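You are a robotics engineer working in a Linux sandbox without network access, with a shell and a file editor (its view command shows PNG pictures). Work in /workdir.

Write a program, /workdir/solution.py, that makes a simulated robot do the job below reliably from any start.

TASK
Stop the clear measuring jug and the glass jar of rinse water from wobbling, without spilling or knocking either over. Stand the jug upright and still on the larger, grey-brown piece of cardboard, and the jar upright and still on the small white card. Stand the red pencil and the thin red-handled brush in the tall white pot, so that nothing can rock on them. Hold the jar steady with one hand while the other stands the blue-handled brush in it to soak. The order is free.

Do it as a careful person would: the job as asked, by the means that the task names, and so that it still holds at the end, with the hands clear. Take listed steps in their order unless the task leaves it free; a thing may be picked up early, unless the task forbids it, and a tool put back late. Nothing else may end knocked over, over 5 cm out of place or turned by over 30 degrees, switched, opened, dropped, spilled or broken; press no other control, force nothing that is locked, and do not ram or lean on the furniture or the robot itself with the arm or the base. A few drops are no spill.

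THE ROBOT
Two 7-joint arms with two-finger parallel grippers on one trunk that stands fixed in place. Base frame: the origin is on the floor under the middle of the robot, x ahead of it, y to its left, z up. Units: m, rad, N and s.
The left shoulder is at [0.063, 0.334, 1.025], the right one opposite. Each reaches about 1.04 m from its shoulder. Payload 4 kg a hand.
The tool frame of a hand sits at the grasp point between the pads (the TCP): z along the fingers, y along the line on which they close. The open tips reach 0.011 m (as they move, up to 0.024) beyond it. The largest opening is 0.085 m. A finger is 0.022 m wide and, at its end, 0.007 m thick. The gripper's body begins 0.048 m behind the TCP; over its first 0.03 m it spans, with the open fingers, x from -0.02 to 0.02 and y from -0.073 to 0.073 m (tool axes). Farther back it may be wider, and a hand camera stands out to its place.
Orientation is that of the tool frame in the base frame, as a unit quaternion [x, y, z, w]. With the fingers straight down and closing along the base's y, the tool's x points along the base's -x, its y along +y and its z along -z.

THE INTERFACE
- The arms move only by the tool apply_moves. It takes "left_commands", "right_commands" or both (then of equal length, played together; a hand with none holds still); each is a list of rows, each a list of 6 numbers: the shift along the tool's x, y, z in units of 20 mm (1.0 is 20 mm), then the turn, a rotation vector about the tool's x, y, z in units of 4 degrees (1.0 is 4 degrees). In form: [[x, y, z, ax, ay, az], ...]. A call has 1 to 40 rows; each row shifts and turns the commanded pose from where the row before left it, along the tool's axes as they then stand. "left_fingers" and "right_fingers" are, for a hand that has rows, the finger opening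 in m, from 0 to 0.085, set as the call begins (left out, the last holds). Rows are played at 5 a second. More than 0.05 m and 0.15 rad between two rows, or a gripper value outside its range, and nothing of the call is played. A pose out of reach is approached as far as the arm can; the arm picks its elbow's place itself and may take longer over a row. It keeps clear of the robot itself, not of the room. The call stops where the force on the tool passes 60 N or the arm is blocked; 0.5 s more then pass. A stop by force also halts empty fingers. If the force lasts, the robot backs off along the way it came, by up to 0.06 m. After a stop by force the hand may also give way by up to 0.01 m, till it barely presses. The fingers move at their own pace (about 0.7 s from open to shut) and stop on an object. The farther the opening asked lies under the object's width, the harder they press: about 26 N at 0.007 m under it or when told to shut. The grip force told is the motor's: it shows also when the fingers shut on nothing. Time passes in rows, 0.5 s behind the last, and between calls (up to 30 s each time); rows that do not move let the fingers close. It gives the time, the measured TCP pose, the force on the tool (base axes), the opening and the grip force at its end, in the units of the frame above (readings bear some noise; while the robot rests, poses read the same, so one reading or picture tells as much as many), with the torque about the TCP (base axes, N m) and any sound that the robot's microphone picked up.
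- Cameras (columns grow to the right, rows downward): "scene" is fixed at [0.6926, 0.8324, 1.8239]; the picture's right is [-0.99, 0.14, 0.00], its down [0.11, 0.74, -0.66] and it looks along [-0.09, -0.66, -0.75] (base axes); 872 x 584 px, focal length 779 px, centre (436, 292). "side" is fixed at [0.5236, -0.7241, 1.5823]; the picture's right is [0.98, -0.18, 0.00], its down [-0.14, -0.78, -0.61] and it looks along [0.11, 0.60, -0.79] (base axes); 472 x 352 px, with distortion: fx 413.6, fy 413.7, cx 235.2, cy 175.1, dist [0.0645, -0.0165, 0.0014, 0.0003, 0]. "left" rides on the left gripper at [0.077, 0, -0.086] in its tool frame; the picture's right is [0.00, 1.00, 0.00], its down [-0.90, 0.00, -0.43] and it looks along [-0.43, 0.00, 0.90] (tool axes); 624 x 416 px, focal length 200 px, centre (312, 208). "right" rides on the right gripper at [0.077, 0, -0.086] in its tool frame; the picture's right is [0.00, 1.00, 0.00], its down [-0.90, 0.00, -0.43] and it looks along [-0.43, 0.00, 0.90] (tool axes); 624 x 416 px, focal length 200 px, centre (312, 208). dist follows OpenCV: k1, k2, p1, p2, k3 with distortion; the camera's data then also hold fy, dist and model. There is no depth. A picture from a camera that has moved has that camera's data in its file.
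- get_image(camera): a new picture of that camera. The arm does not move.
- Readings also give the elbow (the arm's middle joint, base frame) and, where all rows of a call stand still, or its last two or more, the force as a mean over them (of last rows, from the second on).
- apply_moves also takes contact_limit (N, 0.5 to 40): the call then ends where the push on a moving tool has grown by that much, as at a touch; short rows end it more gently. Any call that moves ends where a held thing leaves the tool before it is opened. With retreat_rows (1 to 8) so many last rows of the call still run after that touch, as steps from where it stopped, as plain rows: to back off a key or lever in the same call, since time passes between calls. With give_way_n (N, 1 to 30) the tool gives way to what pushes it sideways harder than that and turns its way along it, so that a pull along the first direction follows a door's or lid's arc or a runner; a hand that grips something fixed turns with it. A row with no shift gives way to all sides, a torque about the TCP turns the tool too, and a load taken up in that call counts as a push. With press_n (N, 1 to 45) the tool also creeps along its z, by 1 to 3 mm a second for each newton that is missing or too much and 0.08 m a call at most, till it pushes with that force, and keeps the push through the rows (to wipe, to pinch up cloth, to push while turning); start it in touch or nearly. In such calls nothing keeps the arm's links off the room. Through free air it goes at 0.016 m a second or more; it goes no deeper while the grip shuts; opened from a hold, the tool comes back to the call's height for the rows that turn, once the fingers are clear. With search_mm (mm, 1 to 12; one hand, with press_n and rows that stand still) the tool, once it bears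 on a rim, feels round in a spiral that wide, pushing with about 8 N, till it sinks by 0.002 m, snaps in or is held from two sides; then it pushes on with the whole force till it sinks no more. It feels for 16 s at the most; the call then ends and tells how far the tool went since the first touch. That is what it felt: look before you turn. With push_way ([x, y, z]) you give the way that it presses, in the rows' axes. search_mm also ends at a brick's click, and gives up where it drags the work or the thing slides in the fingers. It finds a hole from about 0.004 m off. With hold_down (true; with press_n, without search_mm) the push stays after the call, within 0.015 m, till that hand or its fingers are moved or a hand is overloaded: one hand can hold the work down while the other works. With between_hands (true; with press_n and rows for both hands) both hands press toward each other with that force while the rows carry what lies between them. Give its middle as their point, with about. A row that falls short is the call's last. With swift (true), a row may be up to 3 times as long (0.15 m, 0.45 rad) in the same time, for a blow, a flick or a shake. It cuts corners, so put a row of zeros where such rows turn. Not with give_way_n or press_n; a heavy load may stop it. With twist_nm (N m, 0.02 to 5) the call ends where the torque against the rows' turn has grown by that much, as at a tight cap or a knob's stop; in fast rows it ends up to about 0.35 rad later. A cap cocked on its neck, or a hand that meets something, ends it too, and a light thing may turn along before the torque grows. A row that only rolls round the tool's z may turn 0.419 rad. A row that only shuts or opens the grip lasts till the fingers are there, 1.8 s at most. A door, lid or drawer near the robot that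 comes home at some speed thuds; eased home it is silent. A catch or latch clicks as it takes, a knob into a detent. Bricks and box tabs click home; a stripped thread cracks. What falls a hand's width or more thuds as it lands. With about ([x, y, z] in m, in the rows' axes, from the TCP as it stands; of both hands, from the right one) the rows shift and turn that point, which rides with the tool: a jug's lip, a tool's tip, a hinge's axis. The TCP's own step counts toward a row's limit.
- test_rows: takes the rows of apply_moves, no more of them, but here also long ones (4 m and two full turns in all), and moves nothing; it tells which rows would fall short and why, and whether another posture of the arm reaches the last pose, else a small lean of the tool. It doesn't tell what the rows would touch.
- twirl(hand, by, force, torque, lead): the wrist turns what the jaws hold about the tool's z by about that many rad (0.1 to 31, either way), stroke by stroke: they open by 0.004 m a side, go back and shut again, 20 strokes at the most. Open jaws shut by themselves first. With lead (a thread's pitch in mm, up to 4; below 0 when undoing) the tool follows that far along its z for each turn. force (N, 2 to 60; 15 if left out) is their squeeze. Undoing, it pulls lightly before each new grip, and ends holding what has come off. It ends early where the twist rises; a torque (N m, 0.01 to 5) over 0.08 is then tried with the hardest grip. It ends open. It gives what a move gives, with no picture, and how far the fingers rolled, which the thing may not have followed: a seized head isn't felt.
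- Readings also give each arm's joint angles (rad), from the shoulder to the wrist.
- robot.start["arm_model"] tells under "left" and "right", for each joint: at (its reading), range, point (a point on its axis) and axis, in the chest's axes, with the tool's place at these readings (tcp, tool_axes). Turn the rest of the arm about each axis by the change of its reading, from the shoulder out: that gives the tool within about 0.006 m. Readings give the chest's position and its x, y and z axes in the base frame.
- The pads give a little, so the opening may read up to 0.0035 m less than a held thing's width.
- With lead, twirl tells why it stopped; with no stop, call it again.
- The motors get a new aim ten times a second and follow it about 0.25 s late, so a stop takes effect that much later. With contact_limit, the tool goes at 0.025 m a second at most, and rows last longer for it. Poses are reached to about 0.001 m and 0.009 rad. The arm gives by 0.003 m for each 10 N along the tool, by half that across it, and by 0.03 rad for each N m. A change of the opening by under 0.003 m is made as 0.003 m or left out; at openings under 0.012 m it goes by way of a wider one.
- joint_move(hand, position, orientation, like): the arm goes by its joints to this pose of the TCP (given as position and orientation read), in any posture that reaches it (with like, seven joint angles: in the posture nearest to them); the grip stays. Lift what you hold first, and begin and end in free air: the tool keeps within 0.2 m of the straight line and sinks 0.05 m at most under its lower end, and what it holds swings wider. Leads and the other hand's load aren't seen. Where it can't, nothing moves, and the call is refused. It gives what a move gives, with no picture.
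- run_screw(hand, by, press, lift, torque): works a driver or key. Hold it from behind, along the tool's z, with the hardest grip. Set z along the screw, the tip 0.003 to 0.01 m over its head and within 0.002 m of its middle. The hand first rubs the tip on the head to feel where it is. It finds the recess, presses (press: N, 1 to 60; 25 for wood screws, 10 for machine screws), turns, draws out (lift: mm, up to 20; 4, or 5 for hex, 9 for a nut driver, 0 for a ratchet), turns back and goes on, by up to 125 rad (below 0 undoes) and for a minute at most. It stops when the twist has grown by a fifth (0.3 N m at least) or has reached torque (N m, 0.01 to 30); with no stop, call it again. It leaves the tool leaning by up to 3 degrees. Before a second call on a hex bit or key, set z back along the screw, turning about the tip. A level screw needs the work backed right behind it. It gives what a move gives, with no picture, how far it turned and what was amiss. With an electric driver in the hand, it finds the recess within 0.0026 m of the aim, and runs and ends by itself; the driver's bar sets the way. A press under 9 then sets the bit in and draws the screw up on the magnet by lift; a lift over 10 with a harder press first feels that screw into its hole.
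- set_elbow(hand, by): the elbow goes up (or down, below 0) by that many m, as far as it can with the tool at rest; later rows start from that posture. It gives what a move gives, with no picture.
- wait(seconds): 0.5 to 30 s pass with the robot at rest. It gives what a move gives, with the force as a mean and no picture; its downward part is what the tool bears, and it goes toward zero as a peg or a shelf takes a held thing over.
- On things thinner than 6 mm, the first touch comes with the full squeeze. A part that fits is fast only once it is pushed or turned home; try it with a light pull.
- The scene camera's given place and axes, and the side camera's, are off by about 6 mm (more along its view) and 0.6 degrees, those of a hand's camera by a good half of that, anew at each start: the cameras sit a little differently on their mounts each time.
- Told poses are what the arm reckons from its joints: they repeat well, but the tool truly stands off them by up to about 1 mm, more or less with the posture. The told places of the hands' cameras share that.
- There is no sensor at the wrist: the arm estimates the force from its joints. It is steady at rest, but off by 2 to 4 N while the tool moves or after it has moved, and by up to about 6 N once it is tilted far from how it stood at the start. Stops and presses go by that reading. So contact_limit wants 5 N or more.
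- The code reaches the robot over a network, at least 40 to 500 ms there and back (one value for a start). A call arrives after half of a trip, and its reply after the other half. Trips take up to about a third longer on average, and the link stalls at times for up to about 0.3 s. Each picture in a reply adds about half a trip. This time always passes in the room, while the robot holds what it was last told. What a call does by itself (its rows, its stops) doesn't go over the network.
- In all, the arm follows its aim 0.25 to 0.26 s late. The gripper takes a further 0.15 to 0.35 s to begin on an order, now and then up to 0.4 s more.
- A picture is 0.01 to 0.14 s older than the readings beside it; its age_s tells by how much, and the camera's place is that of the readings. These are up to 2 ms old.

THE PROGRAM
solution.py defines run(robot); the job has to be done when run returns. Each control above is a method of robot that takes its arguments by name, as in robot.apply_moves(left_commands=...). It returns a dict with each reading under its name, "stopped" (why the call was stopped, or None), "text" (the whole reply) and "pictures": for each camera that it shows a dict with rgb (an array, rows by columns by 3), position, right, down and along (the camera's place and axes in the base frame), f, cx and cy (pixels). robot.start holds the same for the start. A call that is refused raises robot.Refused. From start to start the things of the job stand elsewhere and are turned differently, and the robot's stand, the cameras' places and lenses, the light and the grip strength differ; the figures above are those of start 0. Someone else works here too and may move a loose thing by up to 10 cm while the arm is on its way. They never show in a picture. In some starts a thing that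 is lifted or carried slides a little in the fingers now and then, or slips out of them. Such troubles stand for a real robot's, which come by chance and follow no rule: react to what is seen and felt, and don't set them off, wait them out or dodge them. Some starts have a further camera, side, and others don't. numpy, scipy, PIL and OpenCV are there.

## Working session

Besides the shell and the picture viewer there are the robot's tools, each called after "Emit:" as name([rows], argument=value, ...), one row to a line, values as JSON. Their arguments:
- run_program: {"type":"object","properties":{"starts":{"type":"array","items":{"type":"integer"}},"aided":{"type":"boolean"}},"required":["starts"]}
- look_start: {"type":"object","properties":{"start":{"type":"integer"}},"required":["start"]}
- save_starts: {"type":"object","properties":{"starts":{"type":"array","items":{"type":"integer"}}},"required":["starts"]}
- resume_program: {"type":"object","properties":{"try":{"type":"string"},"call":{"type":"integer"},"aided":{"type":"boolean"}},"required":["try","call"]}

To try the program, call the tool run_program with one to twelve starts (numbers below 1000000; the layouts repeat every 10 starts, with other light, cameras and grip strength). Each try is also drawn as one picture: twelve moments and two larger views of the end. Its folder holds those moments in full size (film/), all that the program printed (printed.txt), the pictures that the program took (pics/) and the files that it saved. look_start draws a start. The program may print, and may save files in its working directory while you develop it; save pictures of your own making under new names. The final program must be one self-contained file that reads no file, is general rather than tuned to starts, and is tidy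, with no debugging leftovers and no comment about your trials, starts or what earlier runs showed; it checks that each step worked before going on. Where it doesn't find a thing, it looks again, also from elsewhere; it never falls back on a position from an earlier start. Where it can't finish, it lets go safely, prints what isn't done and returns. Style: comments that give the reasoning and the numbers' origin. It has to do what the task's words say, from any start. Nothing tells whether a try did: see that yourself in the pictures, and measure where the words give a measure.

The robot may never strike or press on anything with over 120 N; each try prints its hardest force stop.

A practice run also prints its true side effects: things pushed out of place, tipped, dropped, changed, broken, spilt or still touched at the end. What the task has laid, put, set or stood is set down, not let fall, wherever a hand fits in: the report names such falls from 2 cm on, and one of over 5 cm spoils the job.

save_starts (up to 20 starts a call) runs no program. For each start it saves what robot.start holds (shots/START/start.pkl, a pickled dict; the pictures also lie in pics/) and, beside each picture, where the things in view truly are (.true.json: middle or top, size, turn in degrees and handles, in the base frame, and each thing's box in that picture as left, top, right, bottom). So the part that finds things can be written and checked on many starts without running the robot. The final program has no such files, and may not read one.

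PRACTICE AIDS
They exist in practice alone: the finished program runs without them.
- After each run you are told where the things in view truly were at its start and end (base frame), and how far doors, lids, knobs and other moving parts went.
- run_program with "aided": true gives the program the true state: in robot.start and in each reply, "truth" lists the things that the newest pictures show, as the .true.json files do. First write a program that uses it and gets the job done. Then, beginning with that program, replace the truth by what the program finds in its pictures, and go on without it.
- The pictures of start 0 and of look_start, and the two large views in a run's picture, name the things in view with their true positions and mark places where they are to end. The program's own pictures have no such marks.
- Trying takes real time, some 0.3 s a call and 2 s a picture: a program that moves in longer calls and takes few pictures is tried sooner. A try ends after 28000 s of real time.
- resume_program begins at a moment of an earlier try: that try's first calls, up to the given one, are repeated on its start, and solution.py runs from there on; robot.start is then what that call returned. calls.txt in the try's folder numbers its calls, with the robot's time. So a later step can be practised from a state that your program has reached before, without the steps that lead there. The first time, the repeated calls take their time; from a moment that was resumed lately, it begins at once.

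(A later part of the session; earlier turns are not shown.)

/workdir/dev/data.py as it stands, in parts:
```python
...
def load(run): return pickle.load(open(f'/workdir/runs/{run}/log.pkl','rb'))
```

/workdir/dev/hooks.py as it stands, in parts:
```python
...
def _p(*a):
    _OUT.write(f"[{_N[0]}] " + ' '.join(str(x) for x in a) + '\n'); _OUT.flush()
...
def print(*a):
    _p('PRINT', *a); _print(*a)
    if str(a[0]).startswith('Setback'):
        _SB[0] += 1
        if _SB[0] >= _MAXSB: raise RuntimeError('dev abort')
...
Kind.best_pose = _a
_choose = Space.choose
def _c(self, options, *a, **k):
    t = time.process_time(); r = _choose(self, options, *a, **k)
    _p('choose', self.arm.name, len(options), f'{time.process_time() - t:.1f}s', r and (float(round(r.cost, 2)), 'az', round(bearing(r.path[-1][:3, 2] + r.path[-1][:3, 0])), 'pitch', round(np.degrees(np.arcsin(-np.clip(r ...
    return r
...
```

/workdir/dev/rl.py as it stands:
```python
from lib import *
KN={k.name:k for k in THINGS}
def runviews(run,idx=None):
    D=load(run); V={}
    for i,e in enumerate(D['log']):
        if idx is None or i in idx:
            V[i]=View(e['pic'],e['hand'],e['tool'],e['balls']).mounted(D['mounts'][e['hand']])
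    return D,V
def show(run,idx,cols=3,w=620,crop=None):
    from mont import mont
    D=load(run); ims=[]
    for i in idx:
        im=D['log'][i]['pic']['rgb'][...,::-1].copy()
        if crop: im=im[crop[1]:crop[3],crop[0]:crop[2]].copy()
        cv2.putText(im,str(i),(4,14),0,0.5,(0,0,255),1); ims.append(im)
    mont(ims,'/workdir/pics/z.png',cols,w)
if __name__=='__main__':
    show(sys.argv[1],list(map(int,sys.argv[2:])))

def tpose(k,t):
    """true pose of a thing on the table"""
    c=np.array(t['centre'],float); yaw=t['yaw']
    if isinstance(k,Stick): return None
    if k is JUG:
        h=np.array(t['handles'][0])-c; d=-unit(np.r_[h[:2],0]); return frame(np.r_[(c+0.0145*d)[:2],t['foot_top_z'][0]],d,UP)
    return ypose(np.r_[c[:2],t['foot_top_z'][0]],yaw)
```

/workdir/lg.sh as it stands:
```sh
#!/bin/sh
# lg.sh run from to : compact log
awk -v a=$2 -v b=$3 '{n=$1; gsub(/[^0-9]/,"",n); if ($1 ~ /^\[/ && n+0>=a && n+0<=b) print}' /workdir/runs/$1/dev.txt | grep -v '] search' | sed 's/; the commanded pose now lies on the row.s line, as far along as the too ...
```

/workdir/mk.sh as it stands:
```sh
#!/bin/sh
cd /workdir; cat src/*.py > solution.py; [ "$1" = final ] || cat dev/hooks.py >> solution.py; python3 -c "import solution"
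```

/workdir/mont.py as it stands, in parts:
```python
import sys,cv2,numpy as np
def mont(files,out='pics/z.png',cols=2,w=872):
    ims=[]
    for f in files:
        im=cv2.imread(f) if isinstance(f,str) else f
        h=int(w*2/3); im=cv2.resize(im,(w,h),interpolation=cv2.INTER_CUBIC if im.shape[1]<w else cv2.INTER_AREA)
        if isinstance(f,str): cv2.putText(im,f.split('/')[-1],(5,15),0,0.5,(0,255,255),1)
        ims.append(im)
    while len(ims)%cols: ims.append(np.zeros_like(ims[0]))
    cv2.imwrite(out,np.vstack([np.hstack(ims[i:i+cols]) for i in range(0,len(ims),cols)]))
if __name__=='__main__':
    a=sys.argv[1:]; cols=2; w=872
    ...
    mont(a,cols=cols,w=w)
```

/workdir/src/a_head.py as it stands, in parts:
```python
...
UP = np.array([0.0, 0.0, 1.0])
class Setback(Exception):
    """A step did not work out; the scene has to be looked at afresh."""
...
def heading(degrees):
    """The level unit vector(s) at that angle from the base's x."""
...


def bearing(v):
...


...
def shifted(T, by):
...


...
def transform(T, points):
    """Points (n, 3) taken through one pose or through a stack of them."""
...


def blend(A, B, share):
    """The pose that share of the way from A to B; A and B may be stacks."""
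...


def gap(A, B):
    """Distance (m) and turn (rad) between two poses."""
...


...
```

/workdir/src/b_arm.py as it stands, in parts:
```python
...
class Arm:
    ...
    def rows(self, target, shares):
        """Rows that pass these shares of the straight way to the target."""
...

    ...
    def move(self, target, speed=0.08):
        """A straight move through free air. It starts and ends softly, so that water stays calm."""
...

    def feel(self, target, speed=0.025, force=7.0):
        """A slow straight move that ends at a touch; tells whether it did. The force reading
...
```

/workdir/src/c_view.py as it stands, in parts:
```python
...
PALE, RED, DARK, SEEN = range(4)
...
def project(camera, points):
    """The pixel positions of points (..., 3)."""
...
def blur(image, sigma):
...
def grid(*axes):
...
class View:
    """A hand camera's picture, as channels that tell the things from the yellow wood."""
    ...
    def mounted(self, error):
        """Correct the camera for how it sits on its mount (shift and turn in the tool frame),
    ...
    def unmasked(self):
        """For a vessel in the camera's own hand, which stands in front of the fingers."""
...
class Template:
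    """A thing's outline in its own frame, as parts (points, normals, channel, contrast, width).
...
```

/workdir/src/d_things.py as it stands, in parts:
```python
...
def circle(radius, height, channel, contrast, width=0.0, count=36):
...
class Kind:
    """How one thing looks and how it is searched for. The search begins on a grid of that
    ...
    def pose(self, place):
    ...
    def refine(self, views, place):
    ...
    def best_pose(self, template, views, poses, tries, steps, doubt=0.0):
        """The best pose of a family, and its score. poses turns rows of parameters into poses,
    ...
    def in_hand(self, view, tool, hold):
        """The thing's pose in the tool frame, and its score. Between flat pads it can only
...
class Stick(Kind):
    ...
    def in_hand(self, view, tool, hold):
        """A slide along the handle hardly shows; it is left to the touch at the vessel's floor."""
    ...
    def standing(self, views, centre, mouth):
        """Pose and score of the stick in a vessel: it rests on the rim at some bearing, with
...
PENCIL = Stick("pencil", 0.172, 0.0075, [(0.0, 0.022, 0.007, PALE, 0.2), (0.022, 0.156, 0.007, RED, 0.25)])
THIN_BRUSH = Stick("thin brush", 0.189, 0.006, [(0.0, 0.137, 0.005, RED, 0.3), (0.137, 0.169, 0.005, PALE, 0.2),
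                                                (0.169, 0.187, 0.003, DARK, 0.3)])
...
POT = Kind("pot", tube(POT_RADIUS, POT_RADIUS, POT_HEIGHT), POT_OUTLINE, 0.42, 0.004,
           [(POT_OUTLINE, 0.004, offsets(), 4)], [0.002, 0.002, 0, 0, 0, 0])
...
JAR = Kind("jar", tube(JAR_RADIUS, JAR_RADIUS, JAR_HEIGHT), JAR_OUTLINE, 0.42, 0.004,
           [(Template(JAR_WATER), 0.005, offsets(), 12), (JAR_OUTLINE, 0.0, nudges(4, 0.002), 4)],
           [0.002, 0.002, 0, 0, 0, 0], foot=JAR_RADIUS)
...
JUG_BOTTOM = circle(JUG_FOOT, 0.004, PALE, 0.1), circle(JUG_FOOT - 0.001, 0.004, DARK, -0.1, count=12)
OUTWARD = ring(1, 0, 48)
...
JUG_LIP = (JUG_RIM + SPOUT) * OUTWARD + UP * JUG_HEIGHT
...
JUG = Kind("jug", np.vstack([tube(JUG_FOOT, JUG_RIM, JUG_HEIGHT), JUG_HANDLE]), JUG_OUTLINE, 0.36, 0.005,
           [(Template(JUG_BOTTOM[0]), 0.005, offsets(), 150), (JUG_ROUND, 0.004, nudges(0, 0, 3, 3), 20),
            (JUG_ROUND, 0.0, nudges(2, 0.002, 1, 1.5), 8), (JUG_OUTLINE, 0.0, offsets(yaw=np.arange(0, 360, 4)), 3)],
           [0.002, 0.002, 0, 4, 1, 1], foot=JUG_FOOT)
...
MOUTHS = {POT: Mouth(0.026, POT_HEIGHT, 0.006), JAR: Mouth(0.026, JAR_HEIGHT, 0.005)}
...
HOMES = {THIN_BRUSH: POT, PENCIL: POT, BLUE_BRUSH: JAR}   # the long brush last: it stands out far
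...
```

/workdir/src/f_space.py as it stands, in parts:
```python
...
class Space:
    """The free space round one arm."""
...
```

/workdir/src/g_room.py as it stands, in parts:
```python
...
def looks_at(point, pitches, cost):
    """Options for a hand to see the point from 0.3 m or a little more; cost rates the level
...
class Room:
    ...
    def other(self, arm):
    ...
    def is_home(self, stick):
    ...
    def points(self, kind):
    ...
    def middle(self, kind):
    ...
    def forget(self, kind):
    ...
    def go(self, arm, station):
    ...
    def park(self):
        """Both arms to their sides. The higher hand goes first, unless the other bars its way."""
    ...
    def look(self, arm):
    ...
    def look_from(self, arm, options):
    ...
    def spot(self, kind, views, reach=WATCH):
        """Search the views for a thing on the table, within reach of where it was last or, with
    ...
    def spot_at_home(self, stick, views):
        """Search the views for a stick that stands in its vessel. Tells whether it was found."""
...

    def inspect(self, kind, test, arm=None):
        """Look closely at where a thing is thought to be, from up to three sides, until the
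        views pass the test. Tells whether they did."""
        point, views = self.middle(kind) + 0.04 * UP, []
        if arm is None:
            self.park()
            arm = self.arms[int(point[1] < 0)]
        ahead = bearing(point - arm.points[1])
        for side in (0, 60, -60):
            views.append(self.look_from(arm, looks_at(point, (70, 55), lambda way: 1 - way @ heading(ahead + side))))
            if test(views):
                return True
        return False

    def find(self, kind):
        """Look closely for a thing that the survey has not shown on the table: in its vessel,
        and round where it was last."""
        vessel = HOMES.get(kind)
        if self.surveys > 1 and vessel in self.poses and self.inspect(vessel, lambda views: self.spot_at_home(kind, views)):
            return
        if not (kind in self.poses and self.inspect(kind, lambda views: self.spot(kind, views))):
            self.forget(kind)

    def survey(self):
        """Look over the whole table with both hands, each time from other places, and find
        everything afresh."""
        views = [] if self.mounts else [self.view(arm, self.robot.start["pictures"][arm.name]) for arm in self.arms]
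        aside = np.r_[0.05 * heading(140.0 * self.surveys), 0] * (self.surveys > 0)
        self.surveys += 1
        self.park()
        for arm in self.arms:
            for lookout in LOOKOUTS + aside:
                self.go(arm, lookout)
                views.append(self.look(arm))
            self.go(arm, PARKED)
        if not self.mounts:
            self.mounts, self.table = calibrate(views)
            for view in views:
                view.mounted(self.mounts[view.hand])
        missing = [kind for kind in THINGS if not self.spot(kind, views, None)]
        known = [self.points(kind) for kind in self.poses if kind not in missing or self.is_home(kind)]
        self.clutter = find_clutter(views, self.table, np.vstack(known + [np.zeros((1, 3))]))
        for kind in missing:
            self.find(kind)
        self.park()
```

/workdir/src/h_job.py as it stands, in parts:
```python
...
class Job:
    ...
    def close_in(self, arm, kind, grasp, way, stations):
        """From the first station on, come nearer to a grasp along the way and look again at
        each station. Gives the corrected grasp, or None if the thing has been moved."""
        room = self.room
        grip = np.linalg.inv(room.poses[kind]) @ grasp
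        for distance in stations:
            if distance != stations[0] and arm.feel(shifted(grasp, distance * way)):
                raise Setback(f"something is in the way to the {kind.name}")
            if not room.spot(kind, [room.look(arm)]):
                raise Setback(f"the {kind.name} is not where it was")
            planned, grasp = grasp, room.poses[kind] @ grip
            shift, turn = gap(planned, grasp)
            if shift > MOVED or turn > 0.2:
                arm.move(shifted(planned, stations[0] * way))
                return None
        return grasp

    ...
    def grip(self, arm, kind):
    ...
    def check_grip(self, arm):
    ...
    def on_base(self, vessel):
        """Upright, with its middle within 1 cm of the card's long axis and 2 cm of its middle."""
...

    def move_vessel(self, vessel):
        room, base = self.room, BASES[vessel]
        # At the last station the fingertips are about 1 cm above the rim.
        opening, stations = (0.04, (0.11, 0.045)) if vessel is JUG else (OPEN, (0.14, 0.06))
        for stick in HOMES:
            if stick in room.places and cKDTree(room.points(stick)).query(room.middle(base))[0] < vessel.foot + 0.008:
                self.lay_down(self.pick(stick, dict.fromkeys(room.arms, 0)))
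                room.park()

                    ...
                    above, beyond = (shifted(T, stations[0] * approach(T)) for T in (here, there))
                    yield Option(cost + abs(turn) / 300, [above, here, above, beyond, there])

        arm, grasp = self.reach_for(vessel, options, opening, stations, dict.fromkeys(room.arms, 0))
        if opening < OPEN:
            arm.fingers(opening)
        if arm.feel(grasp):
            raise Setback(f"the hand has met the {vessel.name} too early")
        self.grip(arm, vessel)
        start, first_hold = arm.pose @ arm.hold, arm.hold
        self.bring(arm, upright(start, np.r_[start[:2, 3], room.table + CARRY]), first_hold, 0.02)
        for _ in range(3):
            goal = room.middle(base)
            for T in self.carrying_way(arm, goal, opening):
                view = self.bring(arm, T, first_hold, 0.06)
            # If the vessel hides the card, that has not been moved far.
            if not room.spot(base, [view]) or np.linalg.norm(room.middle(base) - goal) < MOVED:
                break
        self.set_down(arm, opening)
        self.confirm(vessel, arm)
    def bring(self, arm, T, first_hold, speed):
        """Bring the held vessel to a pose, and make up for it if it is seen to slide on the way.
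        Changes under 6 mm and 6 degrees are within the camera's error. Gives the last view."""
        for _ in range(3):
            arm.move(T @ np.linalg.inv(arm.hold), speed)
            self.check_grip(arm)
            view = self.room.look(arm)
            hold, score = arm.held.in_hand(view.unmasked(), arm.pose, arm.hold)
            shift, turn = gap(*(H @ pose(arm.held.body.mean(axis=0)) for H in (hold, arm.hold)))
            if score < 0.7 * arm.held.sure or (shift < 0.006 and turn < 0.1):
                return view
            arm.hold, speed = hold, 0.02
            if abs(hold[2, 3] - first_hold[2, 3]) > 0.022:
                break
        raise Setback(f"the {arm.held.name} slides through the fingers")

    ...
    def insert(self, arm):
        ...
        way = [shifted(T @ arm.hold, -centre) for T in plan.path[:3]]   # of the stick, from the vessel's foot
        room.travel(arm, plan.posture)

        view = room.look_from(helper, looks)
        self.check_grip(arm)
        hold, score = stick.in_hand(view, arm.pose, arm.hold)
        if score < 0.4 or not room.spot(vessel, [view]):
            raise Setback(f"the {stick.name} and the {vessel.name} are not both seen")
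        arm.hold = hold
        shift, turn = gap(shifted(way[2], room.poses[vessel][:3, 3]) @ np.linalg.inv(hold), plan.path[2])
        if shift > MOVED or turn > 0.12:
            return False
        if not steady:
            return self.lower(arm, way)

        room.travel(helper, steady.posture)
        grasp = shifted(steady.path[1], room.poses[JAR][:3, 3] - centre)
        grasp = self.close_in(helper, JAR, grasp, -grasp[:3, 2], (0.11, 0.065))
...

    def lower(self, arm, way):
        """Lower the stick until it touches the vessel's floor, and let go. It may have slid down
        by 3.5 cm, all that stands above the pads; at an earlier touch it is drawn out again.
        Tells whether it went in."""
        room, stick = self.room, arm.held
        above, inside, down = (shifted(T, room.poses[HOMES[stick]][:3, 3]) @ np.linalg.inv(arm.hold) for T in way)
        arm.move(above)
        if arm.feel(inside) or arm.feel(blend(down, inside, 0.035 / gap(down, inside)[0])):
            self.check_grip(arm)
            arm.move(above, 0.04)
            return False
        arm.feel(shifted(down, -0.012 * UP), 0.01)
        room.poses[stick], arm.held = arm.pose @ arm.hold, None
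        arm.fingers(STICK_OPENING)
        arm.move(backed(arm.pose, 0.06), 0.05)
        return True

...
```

```bash
cd /workdir && python3 sum.py 010; for r in 12 14 17 16; do n=$(grep PRINT runs/010_start$r/dev.txt | head -1 | sed 's/\[\([0-9]*\)\].*/\1/'); echo == $r; ./lg.sh 010_start$r $((n-6)) $((n+2)) | grep -v choose; done
```

```text
010_start11 [168] real 919 cpu 74
010_start12 [216] real 1041 cpu 93
   [75] MOVED round paint brush [0.589,-0.184,0.753] [0.647,-0.133,0.753] -90.0 -94.0
   [78] PRINT Setback: the right hand has missed the thin brush.
010_start14 [211] real 1027 cpu 90
   [134] MOVED flat paint brush [0.623,0.379,0.754] [0.551,0.362,0.754] 97.0 127.0
   [137] PRINT Setback: the left hand has missed the blue brush.
010_start15 [180] real 947 cpu 76
   [26] MOVED measuring jug [0.489,-0.065,0.829] [0.44,-0.047,0.822] -90.0 -93.0
010_start16 [204] real 974 cpu 89
   [103] PRINT Setback: the left hand did not get there: stopped in row 7 (left hand): the held thing left the tool; the commanded pose is now the measur
010_start17 [201] real 1006 cpu 92
   [98] MOVED pencil [0.45,-0.05,0.754] [0.528,-0.102,0.754] -90.0 -89.0
   [101] PRINT Setback: the left hand has missed the pencil.
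010_start18 [168] real 942 cpu 66
010_start29 [181] real 965 cpu 70
== 12
[72] joint r t=195  589,-232,839 F 0,-1,0 w 0.0853 q 4,8,4,15,-3,10,-15 
[73] view 26 right
[73] spot thin brush True [0.588,-0.088,0.753,270.375] err [-0.8,1.2,0.5] tilt 0
[74] apply r t=199  589,-232,839 F 0,-1,0 w 0.0258 
[75] MOVED round paint brush [0.589,-0.184,0.753] [0.647,-0.133,0.753] -90.0 -94.0
[75] apply r t=202 lim 589,-232,784 F 1,0,-1 w 0.0258 
[76] apply r t=205 lim 589,-232,774 F 0,-0,0 w 0.0258 TOUCH
[77] apply r t=206  590,-232,775 F 1,0,-0 w 0.0258 
[78] apply r t=208  590,-231,775 F 1,0,-0 w 0.0 
[78] PRINT Setback: the right hand has missed the thin brush.
[79] apply r t=211  590,-231,775 F 1,-0,-0 w 0.0258 
[80] apply r t=213  589,-231,896 F -0,-0,-1 w 0.0258 
== 14
[131] joint l t=342  633,298,841 F -0,-0,-2 w 0.0853 q -1,8,-3,13,3,10,12 
[132] view 32 left
[132] spot blue brush True [0.606,0.501,0.757,277.5] err [-0.7,-3.3,3.3] tilt 0
[133] apply l t=346  632,298,842 F -0,-0,-2 w 0.0263 
[134] MOVED flat paint brush [0.623,0.379,0.754] [0.551,0.362,0.754] 97.0 127.0
[134] apply l t=348 lim 632,299,787 F 1,-0,-1 w 0.0263 
[135] apply l t=352 lim 633,299,774 F -0,0,-1 w 0.0263 TOUCH
[136] apply l t=353  633,299,774 F -0,0,-1 w 0.0263 
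[137] apply l t=355  632,299,774 F -0,0,-1 w 0.0 
[137] PRINT Setback: the left hand has missed the blue brush.
[138] apply l t=358  632,299,774 F -0,0,-1 w 0.0259 
[139] apply l t=360  633,299,895 F 0,0,-2 w 0.0259 
== 17
[95] joint l t=248  449,-109,838 F 0,2,0 w 0.0853 q 7,9,-3,12,3,11,5 
[96] view 26 left
[96] spot pencil True [0.449,0.037,0.753,270.25] err [-0.8,0.7,-0.6] tilt 0
[97] apply l t=251  448,-109,838 F 1,2,1 w 0.0265 
[98] MOVED pencil [0.45,-0.05,0.754] [0.528,-0.102,0.754] -90.0 -89.0
[98] apply l t=254 lim 449,-107,784 F -1,1,1 w 0.0265 
[99] apply l t=257 lim 450,-107,774 F -1,-0,2 w 0.0265 TOUCH
[100] apply l t=258  450,-107,775 F -1,0,1 w 0.0265 
[101] apply l t=261  449,-107,775 F -1,2,0 w 0.0 
[101] PRINT Setback: the left hand has missed the pencil.
[102] apply l t=263  449,-107,775 F -1,2,0 w 0.026 
[103] apply l t=265  449,-107,896 F -0,1,-1 w 0.026 
== 16
[97] view 26 left
[97] spot pencil True [0.549,0.086,0.754,270.625] err [-0.4,0.0,-0.1] tilt 0
[98] apply l t=253  549,-60,839 F 2,2,1 w 0.026 
[99] apply l t=256 lim 551,-57,784 F -0,-1,2 w 0.026 
[100] apply l t=260 lim 551,-57,774 F -2,-0,2 w 0.026 TOUCH
[101] apply l t=260  551,-57,775 F -2,0,0 w 0.026 
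[102] apply l t=263  551,-57,776 F -2,1,2 w 0.0068 
[103] apply l t=265  550,-57,829 F 0,1,0 w 0.0 the held thing left the tool; the commanded pose is now the measured one HELD [-55,-3,75] 0 0.75
[103] PRINT Setback: the left hand did not get there: the held thing left the tool; the commanded pose is now the measured one.
[104] apply l t=267  550,-57,830 F 1,0,0 w 0.026 
[105] apply l t=269  551,-57,950 F 2,-2,-2 w 0.026 
```

```bash
cd /workdir && for r in 12 14; do echo == $r; ./lg.sh 010_start$r 24 46 | grep -v "choose\|view"; done
```

```text
== 12
[24] spot jug True [0.452,-0.003,0.75,92.5,-9.625,0.875] err [1.3,-1.6] tilt 8
[25] apply l t=81 lim 485,2,941 F 0,1,3 w 0.0853 
[26] spot jug True [0.451,-0.004,0.75,92.5,-9.0,1.5] err [1.5,-2.3] tilt 8
[27] apply l t=85  485,2,941 F 0,1,3 w 0.0401 
[28] apply l t=87 lim 487,2,894 F 0,2,1 w 0.0401 
[29] apply l t=90  486,2,894 F 0,2,2 w 0.0051 
[30] apply l t=92  508,-2,909 F 2,2,-1 w 0.0051  HELD [13,53,63] 2 0.775
[31] best_pose jug [12] 0.37 [-0.0,-0.03,1.0] z 0.777 err [0.2,0.8] tilt 2
[32] apply l t=97  504,90,910 F 1,-1,0 w 0.0051  HELD [13,53,62] 2 0.776
[33] best_pose jug [13] 0.38 [0.0,-0.01,1.0] z 0.778 err [1.0,0.0] tilt 2
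[34] apply l t=100  498,181,910 F 2,-0,-1 w 0.0051  HELD [13,53,62] 2 0.776
[35] best_pose jug [14] 0.31 [-0.0,-0.01,1.0] z 0.779 err [1.3,-0.6] tilt 2
[36] apply l t=104  494,272,909 F 2,0,-2 w 0.0051  HELD [13,53,62] 2 0.776
[37] best_pose jug [15] 0.28 [0.0,-0.12,0.99] z 0.785 err [0.2,6.0] tilt 2
[38] apply l t=107  494,271,905 F 2,-0,-1 w 0.0051  HELD [13,53,62] 5 0.769
[39] best_pose jug [16] 0.32 [0.0,-0.01,1.0] z 0.78 err [-0.7,7.4] tilt 5
[40] apply l t=110  489,363,905 F 2,-0,-1 w 0.0051  HELD [13,53,62] 5 0.769
[41] best_pose jug [17] 0.34 [0.0,0.01,1.0] z 0.78 err [0.3,5.9] tilt 5
[41] spot cardboard True [0.432,0.36,0.75,67.25] err [-1.0,-0.1] tilt 0
[42] apply l t=115 lim 489,363,886 F 0,0,0 w 0.0051 TOUCH HELD [13,53,62] 5 0.75
[43] apply l t=118  489,363,886 F 0,0,1 w 0.0401 
[44] apply l t=120  493,370,1006 F 2,4,1 w 0.0401 
[45] apply l t=123  493,370,1006 F 2,4,0 w 0.0853 
[46] joint l t=128  337,354,1049 F 2,1,1 w 0.0853 q -6,-3,-3,22,-2,10,4 
== 14
[24] spot jug True [0.5,0.003,0.753,92.5,-8.125,-0.5] err [1.2,2.1] tilt 8
[25] apply l t=77 lim 537,5,941 F -1,-0,-1 w 0.0853 
[26] spot jug True [0.5,-0.001,0.753,93.5,-8.375,0.25] err [1.6,-0.4] tilt 8
[27] apply l t=80  537,5,942 F -0,-0,-1 w 0.0403 
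[28] apply l t=82 lim 537,4,896 F -0,-0,-1 w 0.0403 
[29] apply l t=85  537,3,896 F -0,-0,-1 w 0.005 
[30] apply l t=87  557,3,912 F -0,1,-3 w 0.005  HELD [14,54,63] 1 0.778
[31] best_pose jug [12] 0.39 [-0.0,-0.0,1.0] z 0.78 err [0.6,0.3] tilt 1
[32] apply l t=93  534,138,913 F -1,-1,-2 w 0.005  HELD [15,54,63] 1 0.779
[33] best_pose jug [13] 0.38 [-0.0,0.01,1.0] z 0.782 err [1.5,0.4] tilt 1
[34] apply l t=97  509,272,912 F 0,-0,-2 w 0.005  HELD [14,53,64] 1 0.778
[35] best_pose jug [14] 0.31 [0.01,-0.18,0.98] z 0.799 err [1.5,11.0] tilt 1
[36] apply l t=100  508,269,899 F -0,1,-2 w 0.005  HELD [15,53,63] 10 0.755
[37] best_pose jug [15] 0.27 [-0.01,0.1,1.0] z 0.776 err [1.2,7.6] tilt 10
[38] apply l t=103  509,271,907 F -0,1,-3 w 0.005  HELD [15,53,64] 4 0.768
[39] best_pose jug [16] 0.31 [0.0,-0.02,1.0] z 0.785 err [1.6,8.3] tilt 4
[40] apply l t=105  497,338,907 F -1,1,-3 w 0.005  HELD [15,54,64] 4 0.769
[41] best_pose jug [17] 0.30 [-0.0,0.03,1.0] z 0.78 err [-0.0,3.5] tilt 4
[41] spot cardboard True [0.443,0.336,0.753,18.5] err [-0.2,1.0] tilt 0
[42] apply l t=110 lim 497,337,887 F 0,-0,-1 w 0.005 TOUCH HELD [15,54,63] 4 0.75
[43] apply l t=112  496,337,887 F 0,0,0 w 0.04 
[44] apply l t=115  500,343,1007 F -0,0,-2 w 0.04 
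[45] apply l t=117  500,343,1007 F 0,-0,-2 w 0.0853 
[46] joint l t=120  422,336,1052 F -2,-0,-2 w 0.0853 q -4,1,-3,18,-1,11,9 
```

```bash
cd /workdir/dev && cat > t_jh.py <<'E'
from rl import *
from mont import mont
def pan(run,i,draw=True):
    D,V=runviews(run,[i]); e=D['log'][i]; v=V[i]
    hold=next(x['held'][e['hand']][1] for x in D['log'] if x['held'].get(e['hand'],[0])[0]=='jug')
    im=v.picture['rgb'][...,::-1].copy(); S=2
    im=cv2.resize(im,None,fx=S,fy=S,interpolation=cv2.INTER_CUBIC)
    if draw:
        for p in project(v.camera,transform(e['tool']@hold,JUG.lifted.points)): cv2.circle(im,tuple(((p+.5)*S).astype(int).tolist()),1,(0,0,255),-1)
    return im[200:832,250:1100]
if __name__=='__main__':
    mont([pan('010_start14',12),pan('010_start14',14),pan('010_start12',15),pan('010_start18',13)],'/workdir/pics/z.png',2,700)
E
python3 t_jh.py
```

```text
(no output)
```

View /workdir/pics/z.png

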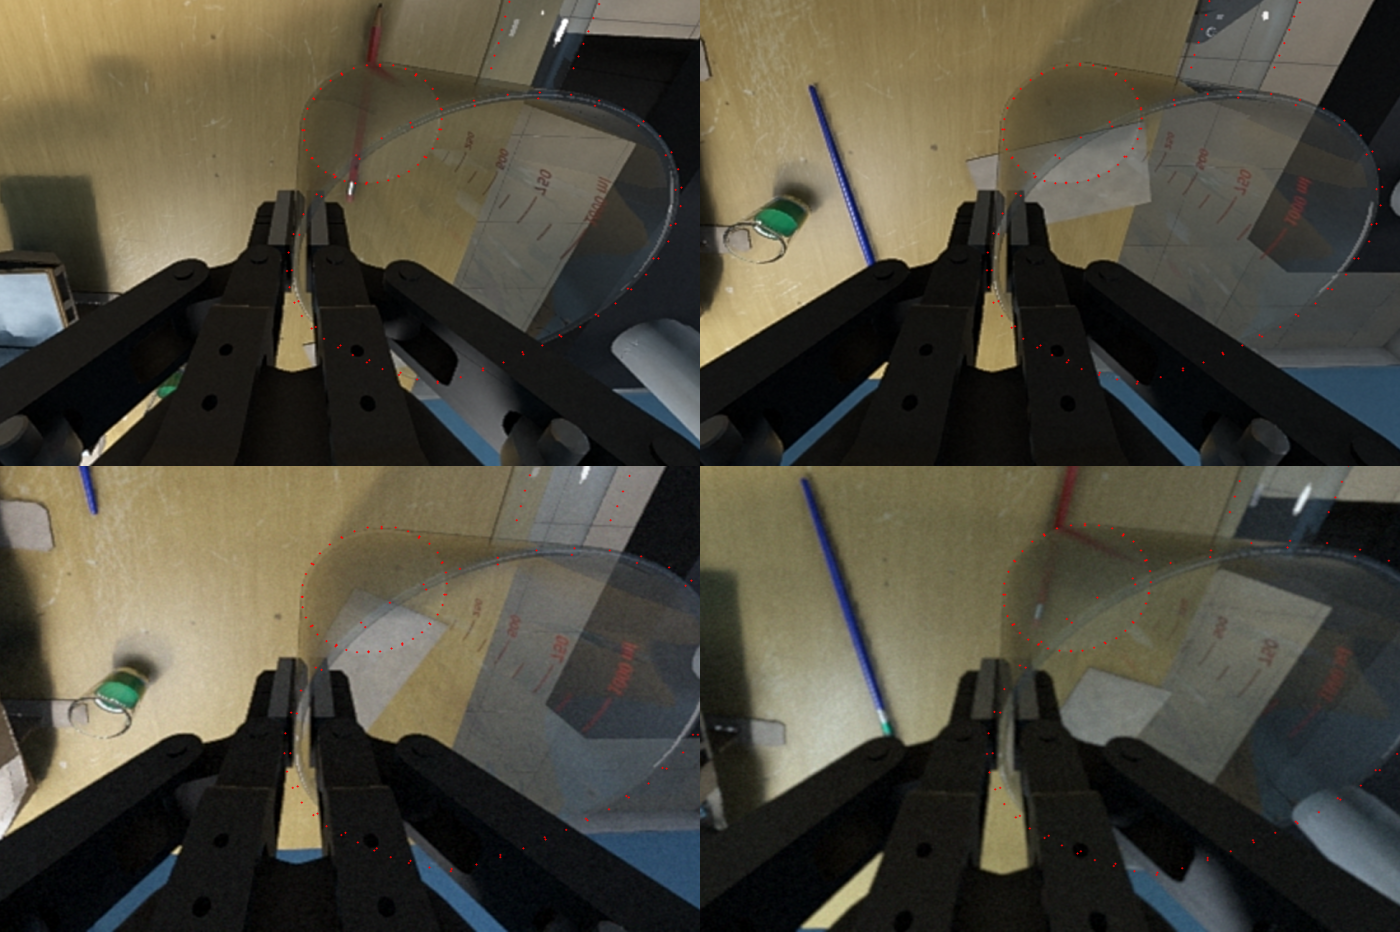

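```bash
cd /workdir/dev && cat > t_jh2.py <<'E'
from rl import *
import glob
f='cache/jugviews.pkl'
if not os.path.exists(f):
    out=[]
    for d in sorted(glob.glob('/workdir/runs/009_*')+glob.glob('/workdir/runs/010_*')):
        run=d.split('/')[-1]; D=load(run); first={}
        for i,e in enumerate(D['log']):
            h=e['held'].get(e['hand'])
            if h and h[0] in('jug','jar'):
                first.setdefault(h[0],h[1])
                out.append((run,i,h[0],first[h[0]],e,D['mounts'][e['hand']]))
    pickle.dump(out,open(f,'wb'))
S=pickle.load(open(f,'rb'))
def mk(e,m,s1=3,s2=1):
    v=View(e['pic'],e['hand'],e['tool'],e['balls']).mounted(m).unmasked()
    d=v.image[...,DARK]
    v.image=np.dstack([v.image,blur(np.abs(d-blur(d,s1)),s2)])
    return v
def trial(kind,views,label):
    res=[]
    for (run,i,nm,hold,e,m),v in views:
        row=[]
        for P in (np.eye(4),pose([0,0,-0.012]),pose([0.004,0,-0.008],Rotation.from_rotvec([0,8,0],degrees=True).as_matrix())):
            est,sc=kind.in_hand(v,e['tool'],P@hold)
            sh,tu=gap(*(H@pose(kind.body.mean(axis=0)) for H in (est,hold))); row+=[sc,sh*1000,np.degrees(tu)]
        res.append(row)
    r=np.array(res); np.set_printoptions(precision=2,suppress=True,linewidth=200)
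    print(label,'n',len(r),'bad',[int(((r[:,k+1]>6)|(r[:,k+2]>5.7)).sum()) for k in (0,3,6)],'score',np.percentile(r[:,0],[0,10,50]),'shift',np.percentile(r[:,1],[50,90,100]),'turn',np.percentile(r[:,2],[50,90,100]),flush=True)
    return r
if __name__=='__main__':
    V=[(s,mk(s[4],s[5])) for s in S if s[2]=='jug']
    trial(JUG,V,'old')
    for name,t in [('rim+bottom',Template(JUG_BOTTOM[0],(JUG_LIP,OUTWARD,4,0.04,0.004))),
              ('rim+bottom+pale',Template(JUG_BOTTOM[0],(JUG_LIP,OUTWARD,4,0.04,0.004),(JUG_LIP[::2],OUTWARD[::2],PALE,0.05,0.002))),
              ('rim-1',Template(JUG_BOTTOM[0],(JUG_LIP-0.001*OUTWARD,OUTWARD,4,0.04,0.004)))]:
        JUG.lifted=t; trial(JUG,V,name)
E
time python3 t_jh2.py
```

```text
old n 52 bad [8, 11, 11] score [0.28 0.3  0.36] shift [ 3.71  7.08 17.24] turn [ 1.19  2.88 10.4 ]
rim+bottom n 52 bad [7, 7, 8] score [0.27 0.3  0.36] shift [3.58 6.29 9.9 ] turn [1.16 2.96 5.11]
rim+bottom+pale n 52 bad [4, 4, 3] score [0.26 0.28 0.33] shift [2.3  5.52 8.54] turn [0.66 1.75 4.58]
rim-1 n 52 bad [6, 8, 5] score [0.27 0.32 0.36] shift [3.39 6.16 7.37] turn [1.41 2.73 3.99]
real	5m45.334s
user	8m8.333s
sys	0m57.051s
```

```bash
cd /workdir/dev && cat > t_jh3.py <<'E'
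from t_jh2 import *
def in_hand(self, view, tool, hold):
    def poses(rows):
        T = np.tile(np.eye(4), (len(rows), 1, 1))
        T[:, :3, :3] = Rotation.from_rotvec(np.radians(rows[:, 3:]) * (0, 1, 0)).as_matrix()
        T[:, :3, 3] = rows[:, :3]
        return tool @ T @ hold
    slides = np.arange(-0.028, 0.029, 0.004)
    tries = grid(slides[4:-4], (-0.002, 0, 0.002), slides, np.arange(-12, 12.1, 2)).reshape(-1, 4)
    T, score = self.best_pose(self.lifted, [view], poses, tries, [0.002, 0.001, 0.002, 0.7], DOUBT)
    return np.linalg.inv(tool) @ T, score
Kind.in_hand=in_hand
V=[(s,mk(s[4],s[5])) for s in S if s[2]=='jug']
old=JUG.lifted; new=Template(JUG_BOTTOM[0],(JUG_LIP,OUTWARD,4,0.04,0.004),(JUG_LIP[::2],OUTWARD[::2],PALE,0.05,0.002))
for DOUBT in ((5,10,1.5,0.008),(8,10,3,0.012)):
    for n,t in (('old',old),('new',new)):
        JUG.lifted=t; trial(JUG,V,f'{n} {DOUBT}')
V=[(s,mk(s[4],s[5])) for s in S if s[2]=='jar']
for DOUBT in ((1.5,10,1.5,0.003),(5,10,1.5,0.008)): trial(JAR,V,f'jar {DOUBT}')
E
export OMP_NUM_THREADS=1 OPENBLAS_NUM_THREADS=1; time python3 t_jh3.py
```

```text
old (5, 10, 1.5, 0.008) n 52 bad [6, 8, 12] score [0.27 0.29 0.35] shift [3.39 6.02 8.39] turn [0.95 2.35 3.31]
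new (5, 10, 1.5, 0.008) n 52 bad [4, 4, 17] score [0.25 0.28 0.32] shift [2.12 5.62 8.26] turn [0.52 1.64 3.13]
old (8, 10, 3, 0.012) n 52 bad [5, 7, 28] score [0.25 0.28 0.34] shift [3.11 5.16 8.35] turn [0.74 2.32 3.23]
new (8, 10, 3, 0.012) n 52 bad [1, 1, 27] score [0.24 0.27 0.31] shift [1.97 5.27 8.04] turn [0.34 1.31 1.65]
jar (1.5, 10, 1.5, 0.003) n 45 bad [0, 0, 0] score [0.63 0.7  0.77] shift [2.15 3.39 3.72] turn [2.17 3.22 3.5 ]
jar (5, 10, 1.5, 0.008) n 45 bad [0, 0, 0] score [0.62 0.68 0.76] shift [1.97 3.17 3.72] turn [1.91 3.04 4.69]
real	1m43.778s
user	1m47.323s
sys	0m5.343s
```

```bash
cd /workdir/dev && cat > t_stand.py <<'E'
from rl import *
import glob
R={}
for d in sorted(glob.glob('/workdir/runs/009_*')+glob.glob('/workdir/runs/01?_*')):
    run=d.split('/')[-1]; D=load(run)
    idx=set()
    for l in open(d+'/dev.txt'):
        if 'best_pose' in l and ' z 0.75' in l and ('pencil' in l or 'thin' in l):
            idx.add(int(l.split('[')[2].split(']')[0].split(',')[-1]))
    for i in sorted(idx):
        e=D['log'][i]; v=View(e['pic'],e['hand'],e['tool'],e['balls']).mounted(D['mounts'][e['hand']])
        c=np.r_[e['truth']['pot']['centre'][:2],D['table']]
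        for k in (PENCIL,THIN_BRUSH):
            t=e['truth'][k.name]; inside=t['centre'][2]>0.8
            T,s=k.standing([v],c,MOUTHS[POT]); err=np.linalg.norm(transform(T,k.body).mean(0)-t['centre'])
            R.setdefault((k.name,inside),[]).append((round(s,2),round(err*1000),run[2:]+':'+str(i)))
for k,v in R.items(): v.sort(); print(k,len(v),[x[:2] for x in v], v[0][2],v[-1][2])
E
time python3 t_stand.py
```

```text
('pencil', False) 12 [(0.3, 432), (0.36, 332), (0.6, 373), (0.61, 328), (0.69, 407), (0.71, 272), (0.71, 310), (0.71, 405), (0.78, 341), (0.79, 297), (0.8, 430), (0.81, 324)] 9_start0:25 0_start11:25
('thin brush', True) 37 [(0.38, 14), (0.41, 11), (0.42, 6), (0.42, 14), (0.43, 7), (0.45, 7), (0.47, 3), (0.47, 3), (0.48, 12), (0.49, 3), (0.49, 4), (0.5, 23), (0.51, 5), (0.51, 13), (0.52, 7), (0.52, 7), (0.53, 8), (0.53, 13), (0.54, 5), (0.56, 3), (0.57, 4), (0.61, 2), (0.61, 17), (0.62, 2), (0.62, 2), (0.62, 2), (0.62, 4), (0.63, 2), (0.63, 5), (0.64, 2), (0.64, 6), (0.65, 2), (0.65, 4), (0.66, 2), (0.66, 4), (0.67, 14), (0.68, 3)] 0_start12:45 0_start17:43
('pencil', True) 28 [(0.53, 7), (0.55, 4), (0.62, 11), (0.63, 5), (0.64, 18), (0.65, 5), (0.67, 12), (0.68, 12), (0.68, 18), (0.69, 12), (0.7, 15), (0.7, 18), (0.7, 27), (0.71, 29), (0.72, 13), (0.72, 13), (0.72, 26), (0.73, 9), (0.74, 30), (0.76, 33), (0.78, 4), (0.78, 29), (0.79, 4), (0.79, 10), (0.79, 14), (0.79, 24), (0.8, 24), (0.81, 7)] 0_start12:37 9_start0:37
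('thin brush', False) 3 [(0.33, 206), (0.34, 384), (0.39, 374)] 9_start8:52 0_start12:37
real	0m5.253s
user	0m9.877s
sys	0m0.295s
```

```bash
cd /workdir/dev && cat > t_pot.py <<'E'
from rl import *
import glob
ims=[]
for d in sorted(glob.glob('/workdir/runs/01?_*'))[:6]:
    run=d.split('/')[-1]; D=load(run); idx=[]
    for l in open(d+'/dev.txt'):
        if 'best_pose' in l and ' z 0.75' in l and ('pencil' in l or 'thin' in l):
            i=int(l.split('[')[2].split(']')[0].split(',')[-1])
            if i not in idx: idx.append(i)
    for i in (idx[0],idx[-1]):
        e=D['log'][i]; v=View(e['pic'],e['hand'],e['tool'],e['balls']).mounted(D['mounts'][e['hand']])
        c=np.r_[e['truth']['pot']['centre'][:2],D['table']]
        p=project(v.camera,(c+UP*0.13)[None])[0].astype(int)
        im=cv2.resize(v.picture['rgb'][p[1]-50:p[1]+40,p[0]-45:p[0]+45,::-1],None,fx=3.8,fy=3.8,interpolation=cv2.INTER_CUBIC)
        cv2.putText(im,run[-2:]+':'+str(i),(4,14),0,0.5,(0,0,255),1); ims.append(im)
cv2.imwrite('/workdir/pics/z.png',np.vstack([np.hstack(ims[k:k+4]) for k in (0,4,8)]))
E
python3 t_pot.py
```

```text
(no output)
```

View /workdir/pics/z.png

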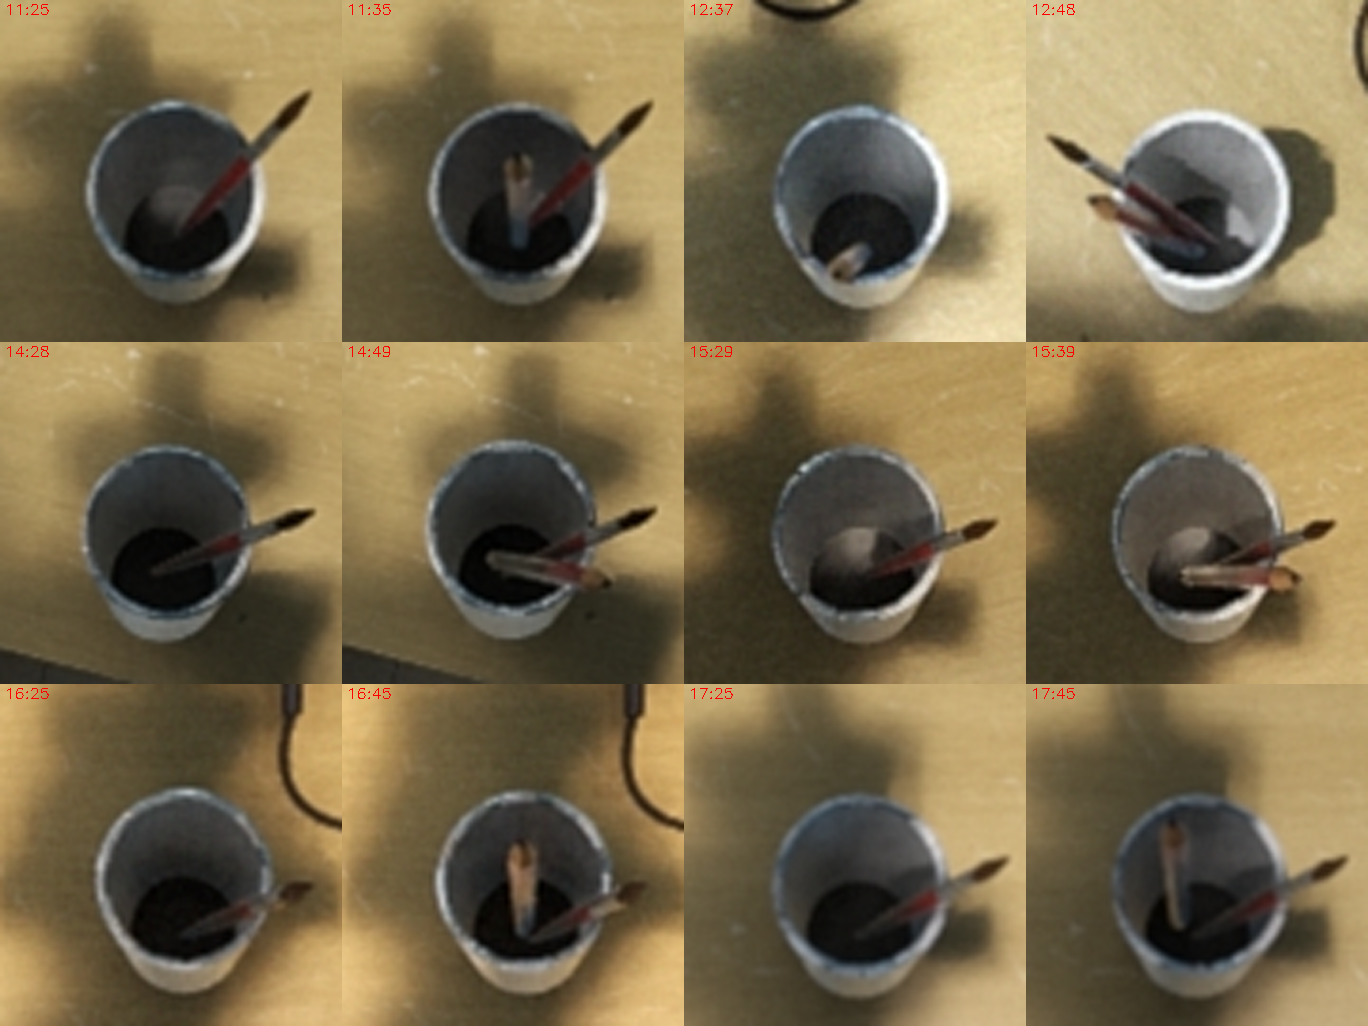

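```bash
cd /workdir && cat > dev/ed.py <<'E'
def sub(f,a,b):
    f='/workdir/src/'+f; s=open(f).read(); assert s.count(a)==1,(f,a,s.count(a)); open(f,'w').write(s.replace(a,b))
def between(f,a,b,new):
    f='/workdir/src/'+f; s=open(f).read(); i=s.index(a); j=s.index(b,i); open(f,'w').write(s[:i]+new+s[j:])
E
cd dev; python3 - <<'E'
from ed import *
sub('d_things.py',"(1.5, 10, 1.5, 0.003)","(5, 10, 1.5, 0.008)")
f='g_room.py'
between(f,"    def inspect(","    def survey(",'''    def inspect(self, kind, test, arm=None):
        """Look closely at where a thing is thought to be, from up to three sides, until the
        views pass the test. Tells whether they did. The pot is looked at from lower down, or
        the sticks in it would be seen end on."""
        point, views = self.middle(kind) + 0.04 * UP, []
        if arm is None:
            self.park()
            arm = self.arms[int(point[1] < 0)]
        ahead, pitches = bearing(point - arm.points[1]), (35, 45) if kind is POT else (70, 55)
        for side in (0, 60, -60):
            views.append(self.look_from(arm, looks_at(point, pitches, lambda way: 1 - way @ heading(ahead + side))))
            if test(views):
                return True
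        return False

    def find(self, kind):
        """Look closely for a thing that the survey has not shown on the table: round where it
        was last, and in its vessel."""
        if kind in self.places and self.inspect(kind, lambda views: self.spot(kind, views)):
            return
        self.forget(kind)
        if self.surveys > 1 and HOMES.get(kind) in self.poses:
            self.inspect(HOMES[kind], lambda views: self.spot_at_home(kind, views))

''')
f='h_job.py'
sub(f,"Changes under 6 mm and 6 degrees","Changes under 8 mm and 6 degrees")
sub(f,"(shift < 0.006 and turn < 0.1)","(shift < 0.008 and turn < 0.1)")
sub(f,'''        self.grip(arm, vessel)
        start, first_hold''','''        self.grip(arm, vessel)
        for stick in self.sticks_in(vessel):   # rides along, and is looked for again later
            room.forget(stick)
        start, first_hold''')
sub(f,'''        room = self.room
        sticks = [stick for stick, home in HOMES.items() if home is vessel and room.is_home(stick)]
''','''        room, sticks = self.room, self.sticks_in(vessel)
''')
sub(f,'''    def move_vessel(self, vessel):''','''    def sticks_in(self, vessel):
        return [stick for stick, home in HOMES.items() if home is vessel and self.room.is_home(stick)]

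    def move_vessel(self, vessel):''')
sub(f,'''        arm.hold = hold
        shift, turn = gap(shifted(way[2]''','''        if vessel is JAR and not self.on_base(JAR):
            raise Setback("the jar is off its card")
        arm.hold = hold
        shift, turn = gap(shifted(way[2]''')
between(f,"    def lower(self","        room.poses[stick], arm.held",'''    def lower(self, arm, way):
        """Lower the stick until it touches the vessel's floor, and let go. Tells whether it went
        in. It may have slid down by 3.5 cm, all that stands above the pads; at an earlier touch
        it is drawn out again, and so it is if the pot is no longer there to hold it."""
        room, stick, vessel = self.room, arm.held, HOMES[arm.held]
        above, inside, down = (shifted(T, room.poses[vessel][:3, 3]) @ np.linalg.inv(arm.hold) for T in way)
        arm.move(above)
        if (arm.feel(inside) or arm.feel(blend(down, inside, 0.035 / gap(down, inside)[0]))
                or (vessel is POT and POT.refine([room.look(room.other(arm))], room.places[POT])[1] < 0.25)):
            self.check_grip(arm)
            arm.move(above, 0.04)
            return False
        arm.feel(shifted(down, -0.012 * UP), 0.01)
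''')
E
cd ..; python3 - <<'E'
s=open('dev/hooks.py').read()
s=s.replace("_choose = Space.choose","""_ref = Kind.refine
def _rf(self, views, place):
    r = _ref(self, views, place)
    import sys
    if sys._getframe(1).f_code.co_name == 'lower': _p('potcheck', f'{r[1]:.2f}', np.round((r[0] - place)[:2] * 1000))
    return r
Kind.refine = _rf
_choose = Space.choose""")
s=s.replace("    _p('choose',","    if r and self.arm.held is None and len(options) < 10 or not r and len(options) < 200 and len(options) != 96: return r\n    _p('choose',")
open('dev/hooks.py','w').write(s)
E
./mk.sh
```

```text
(no output)
```

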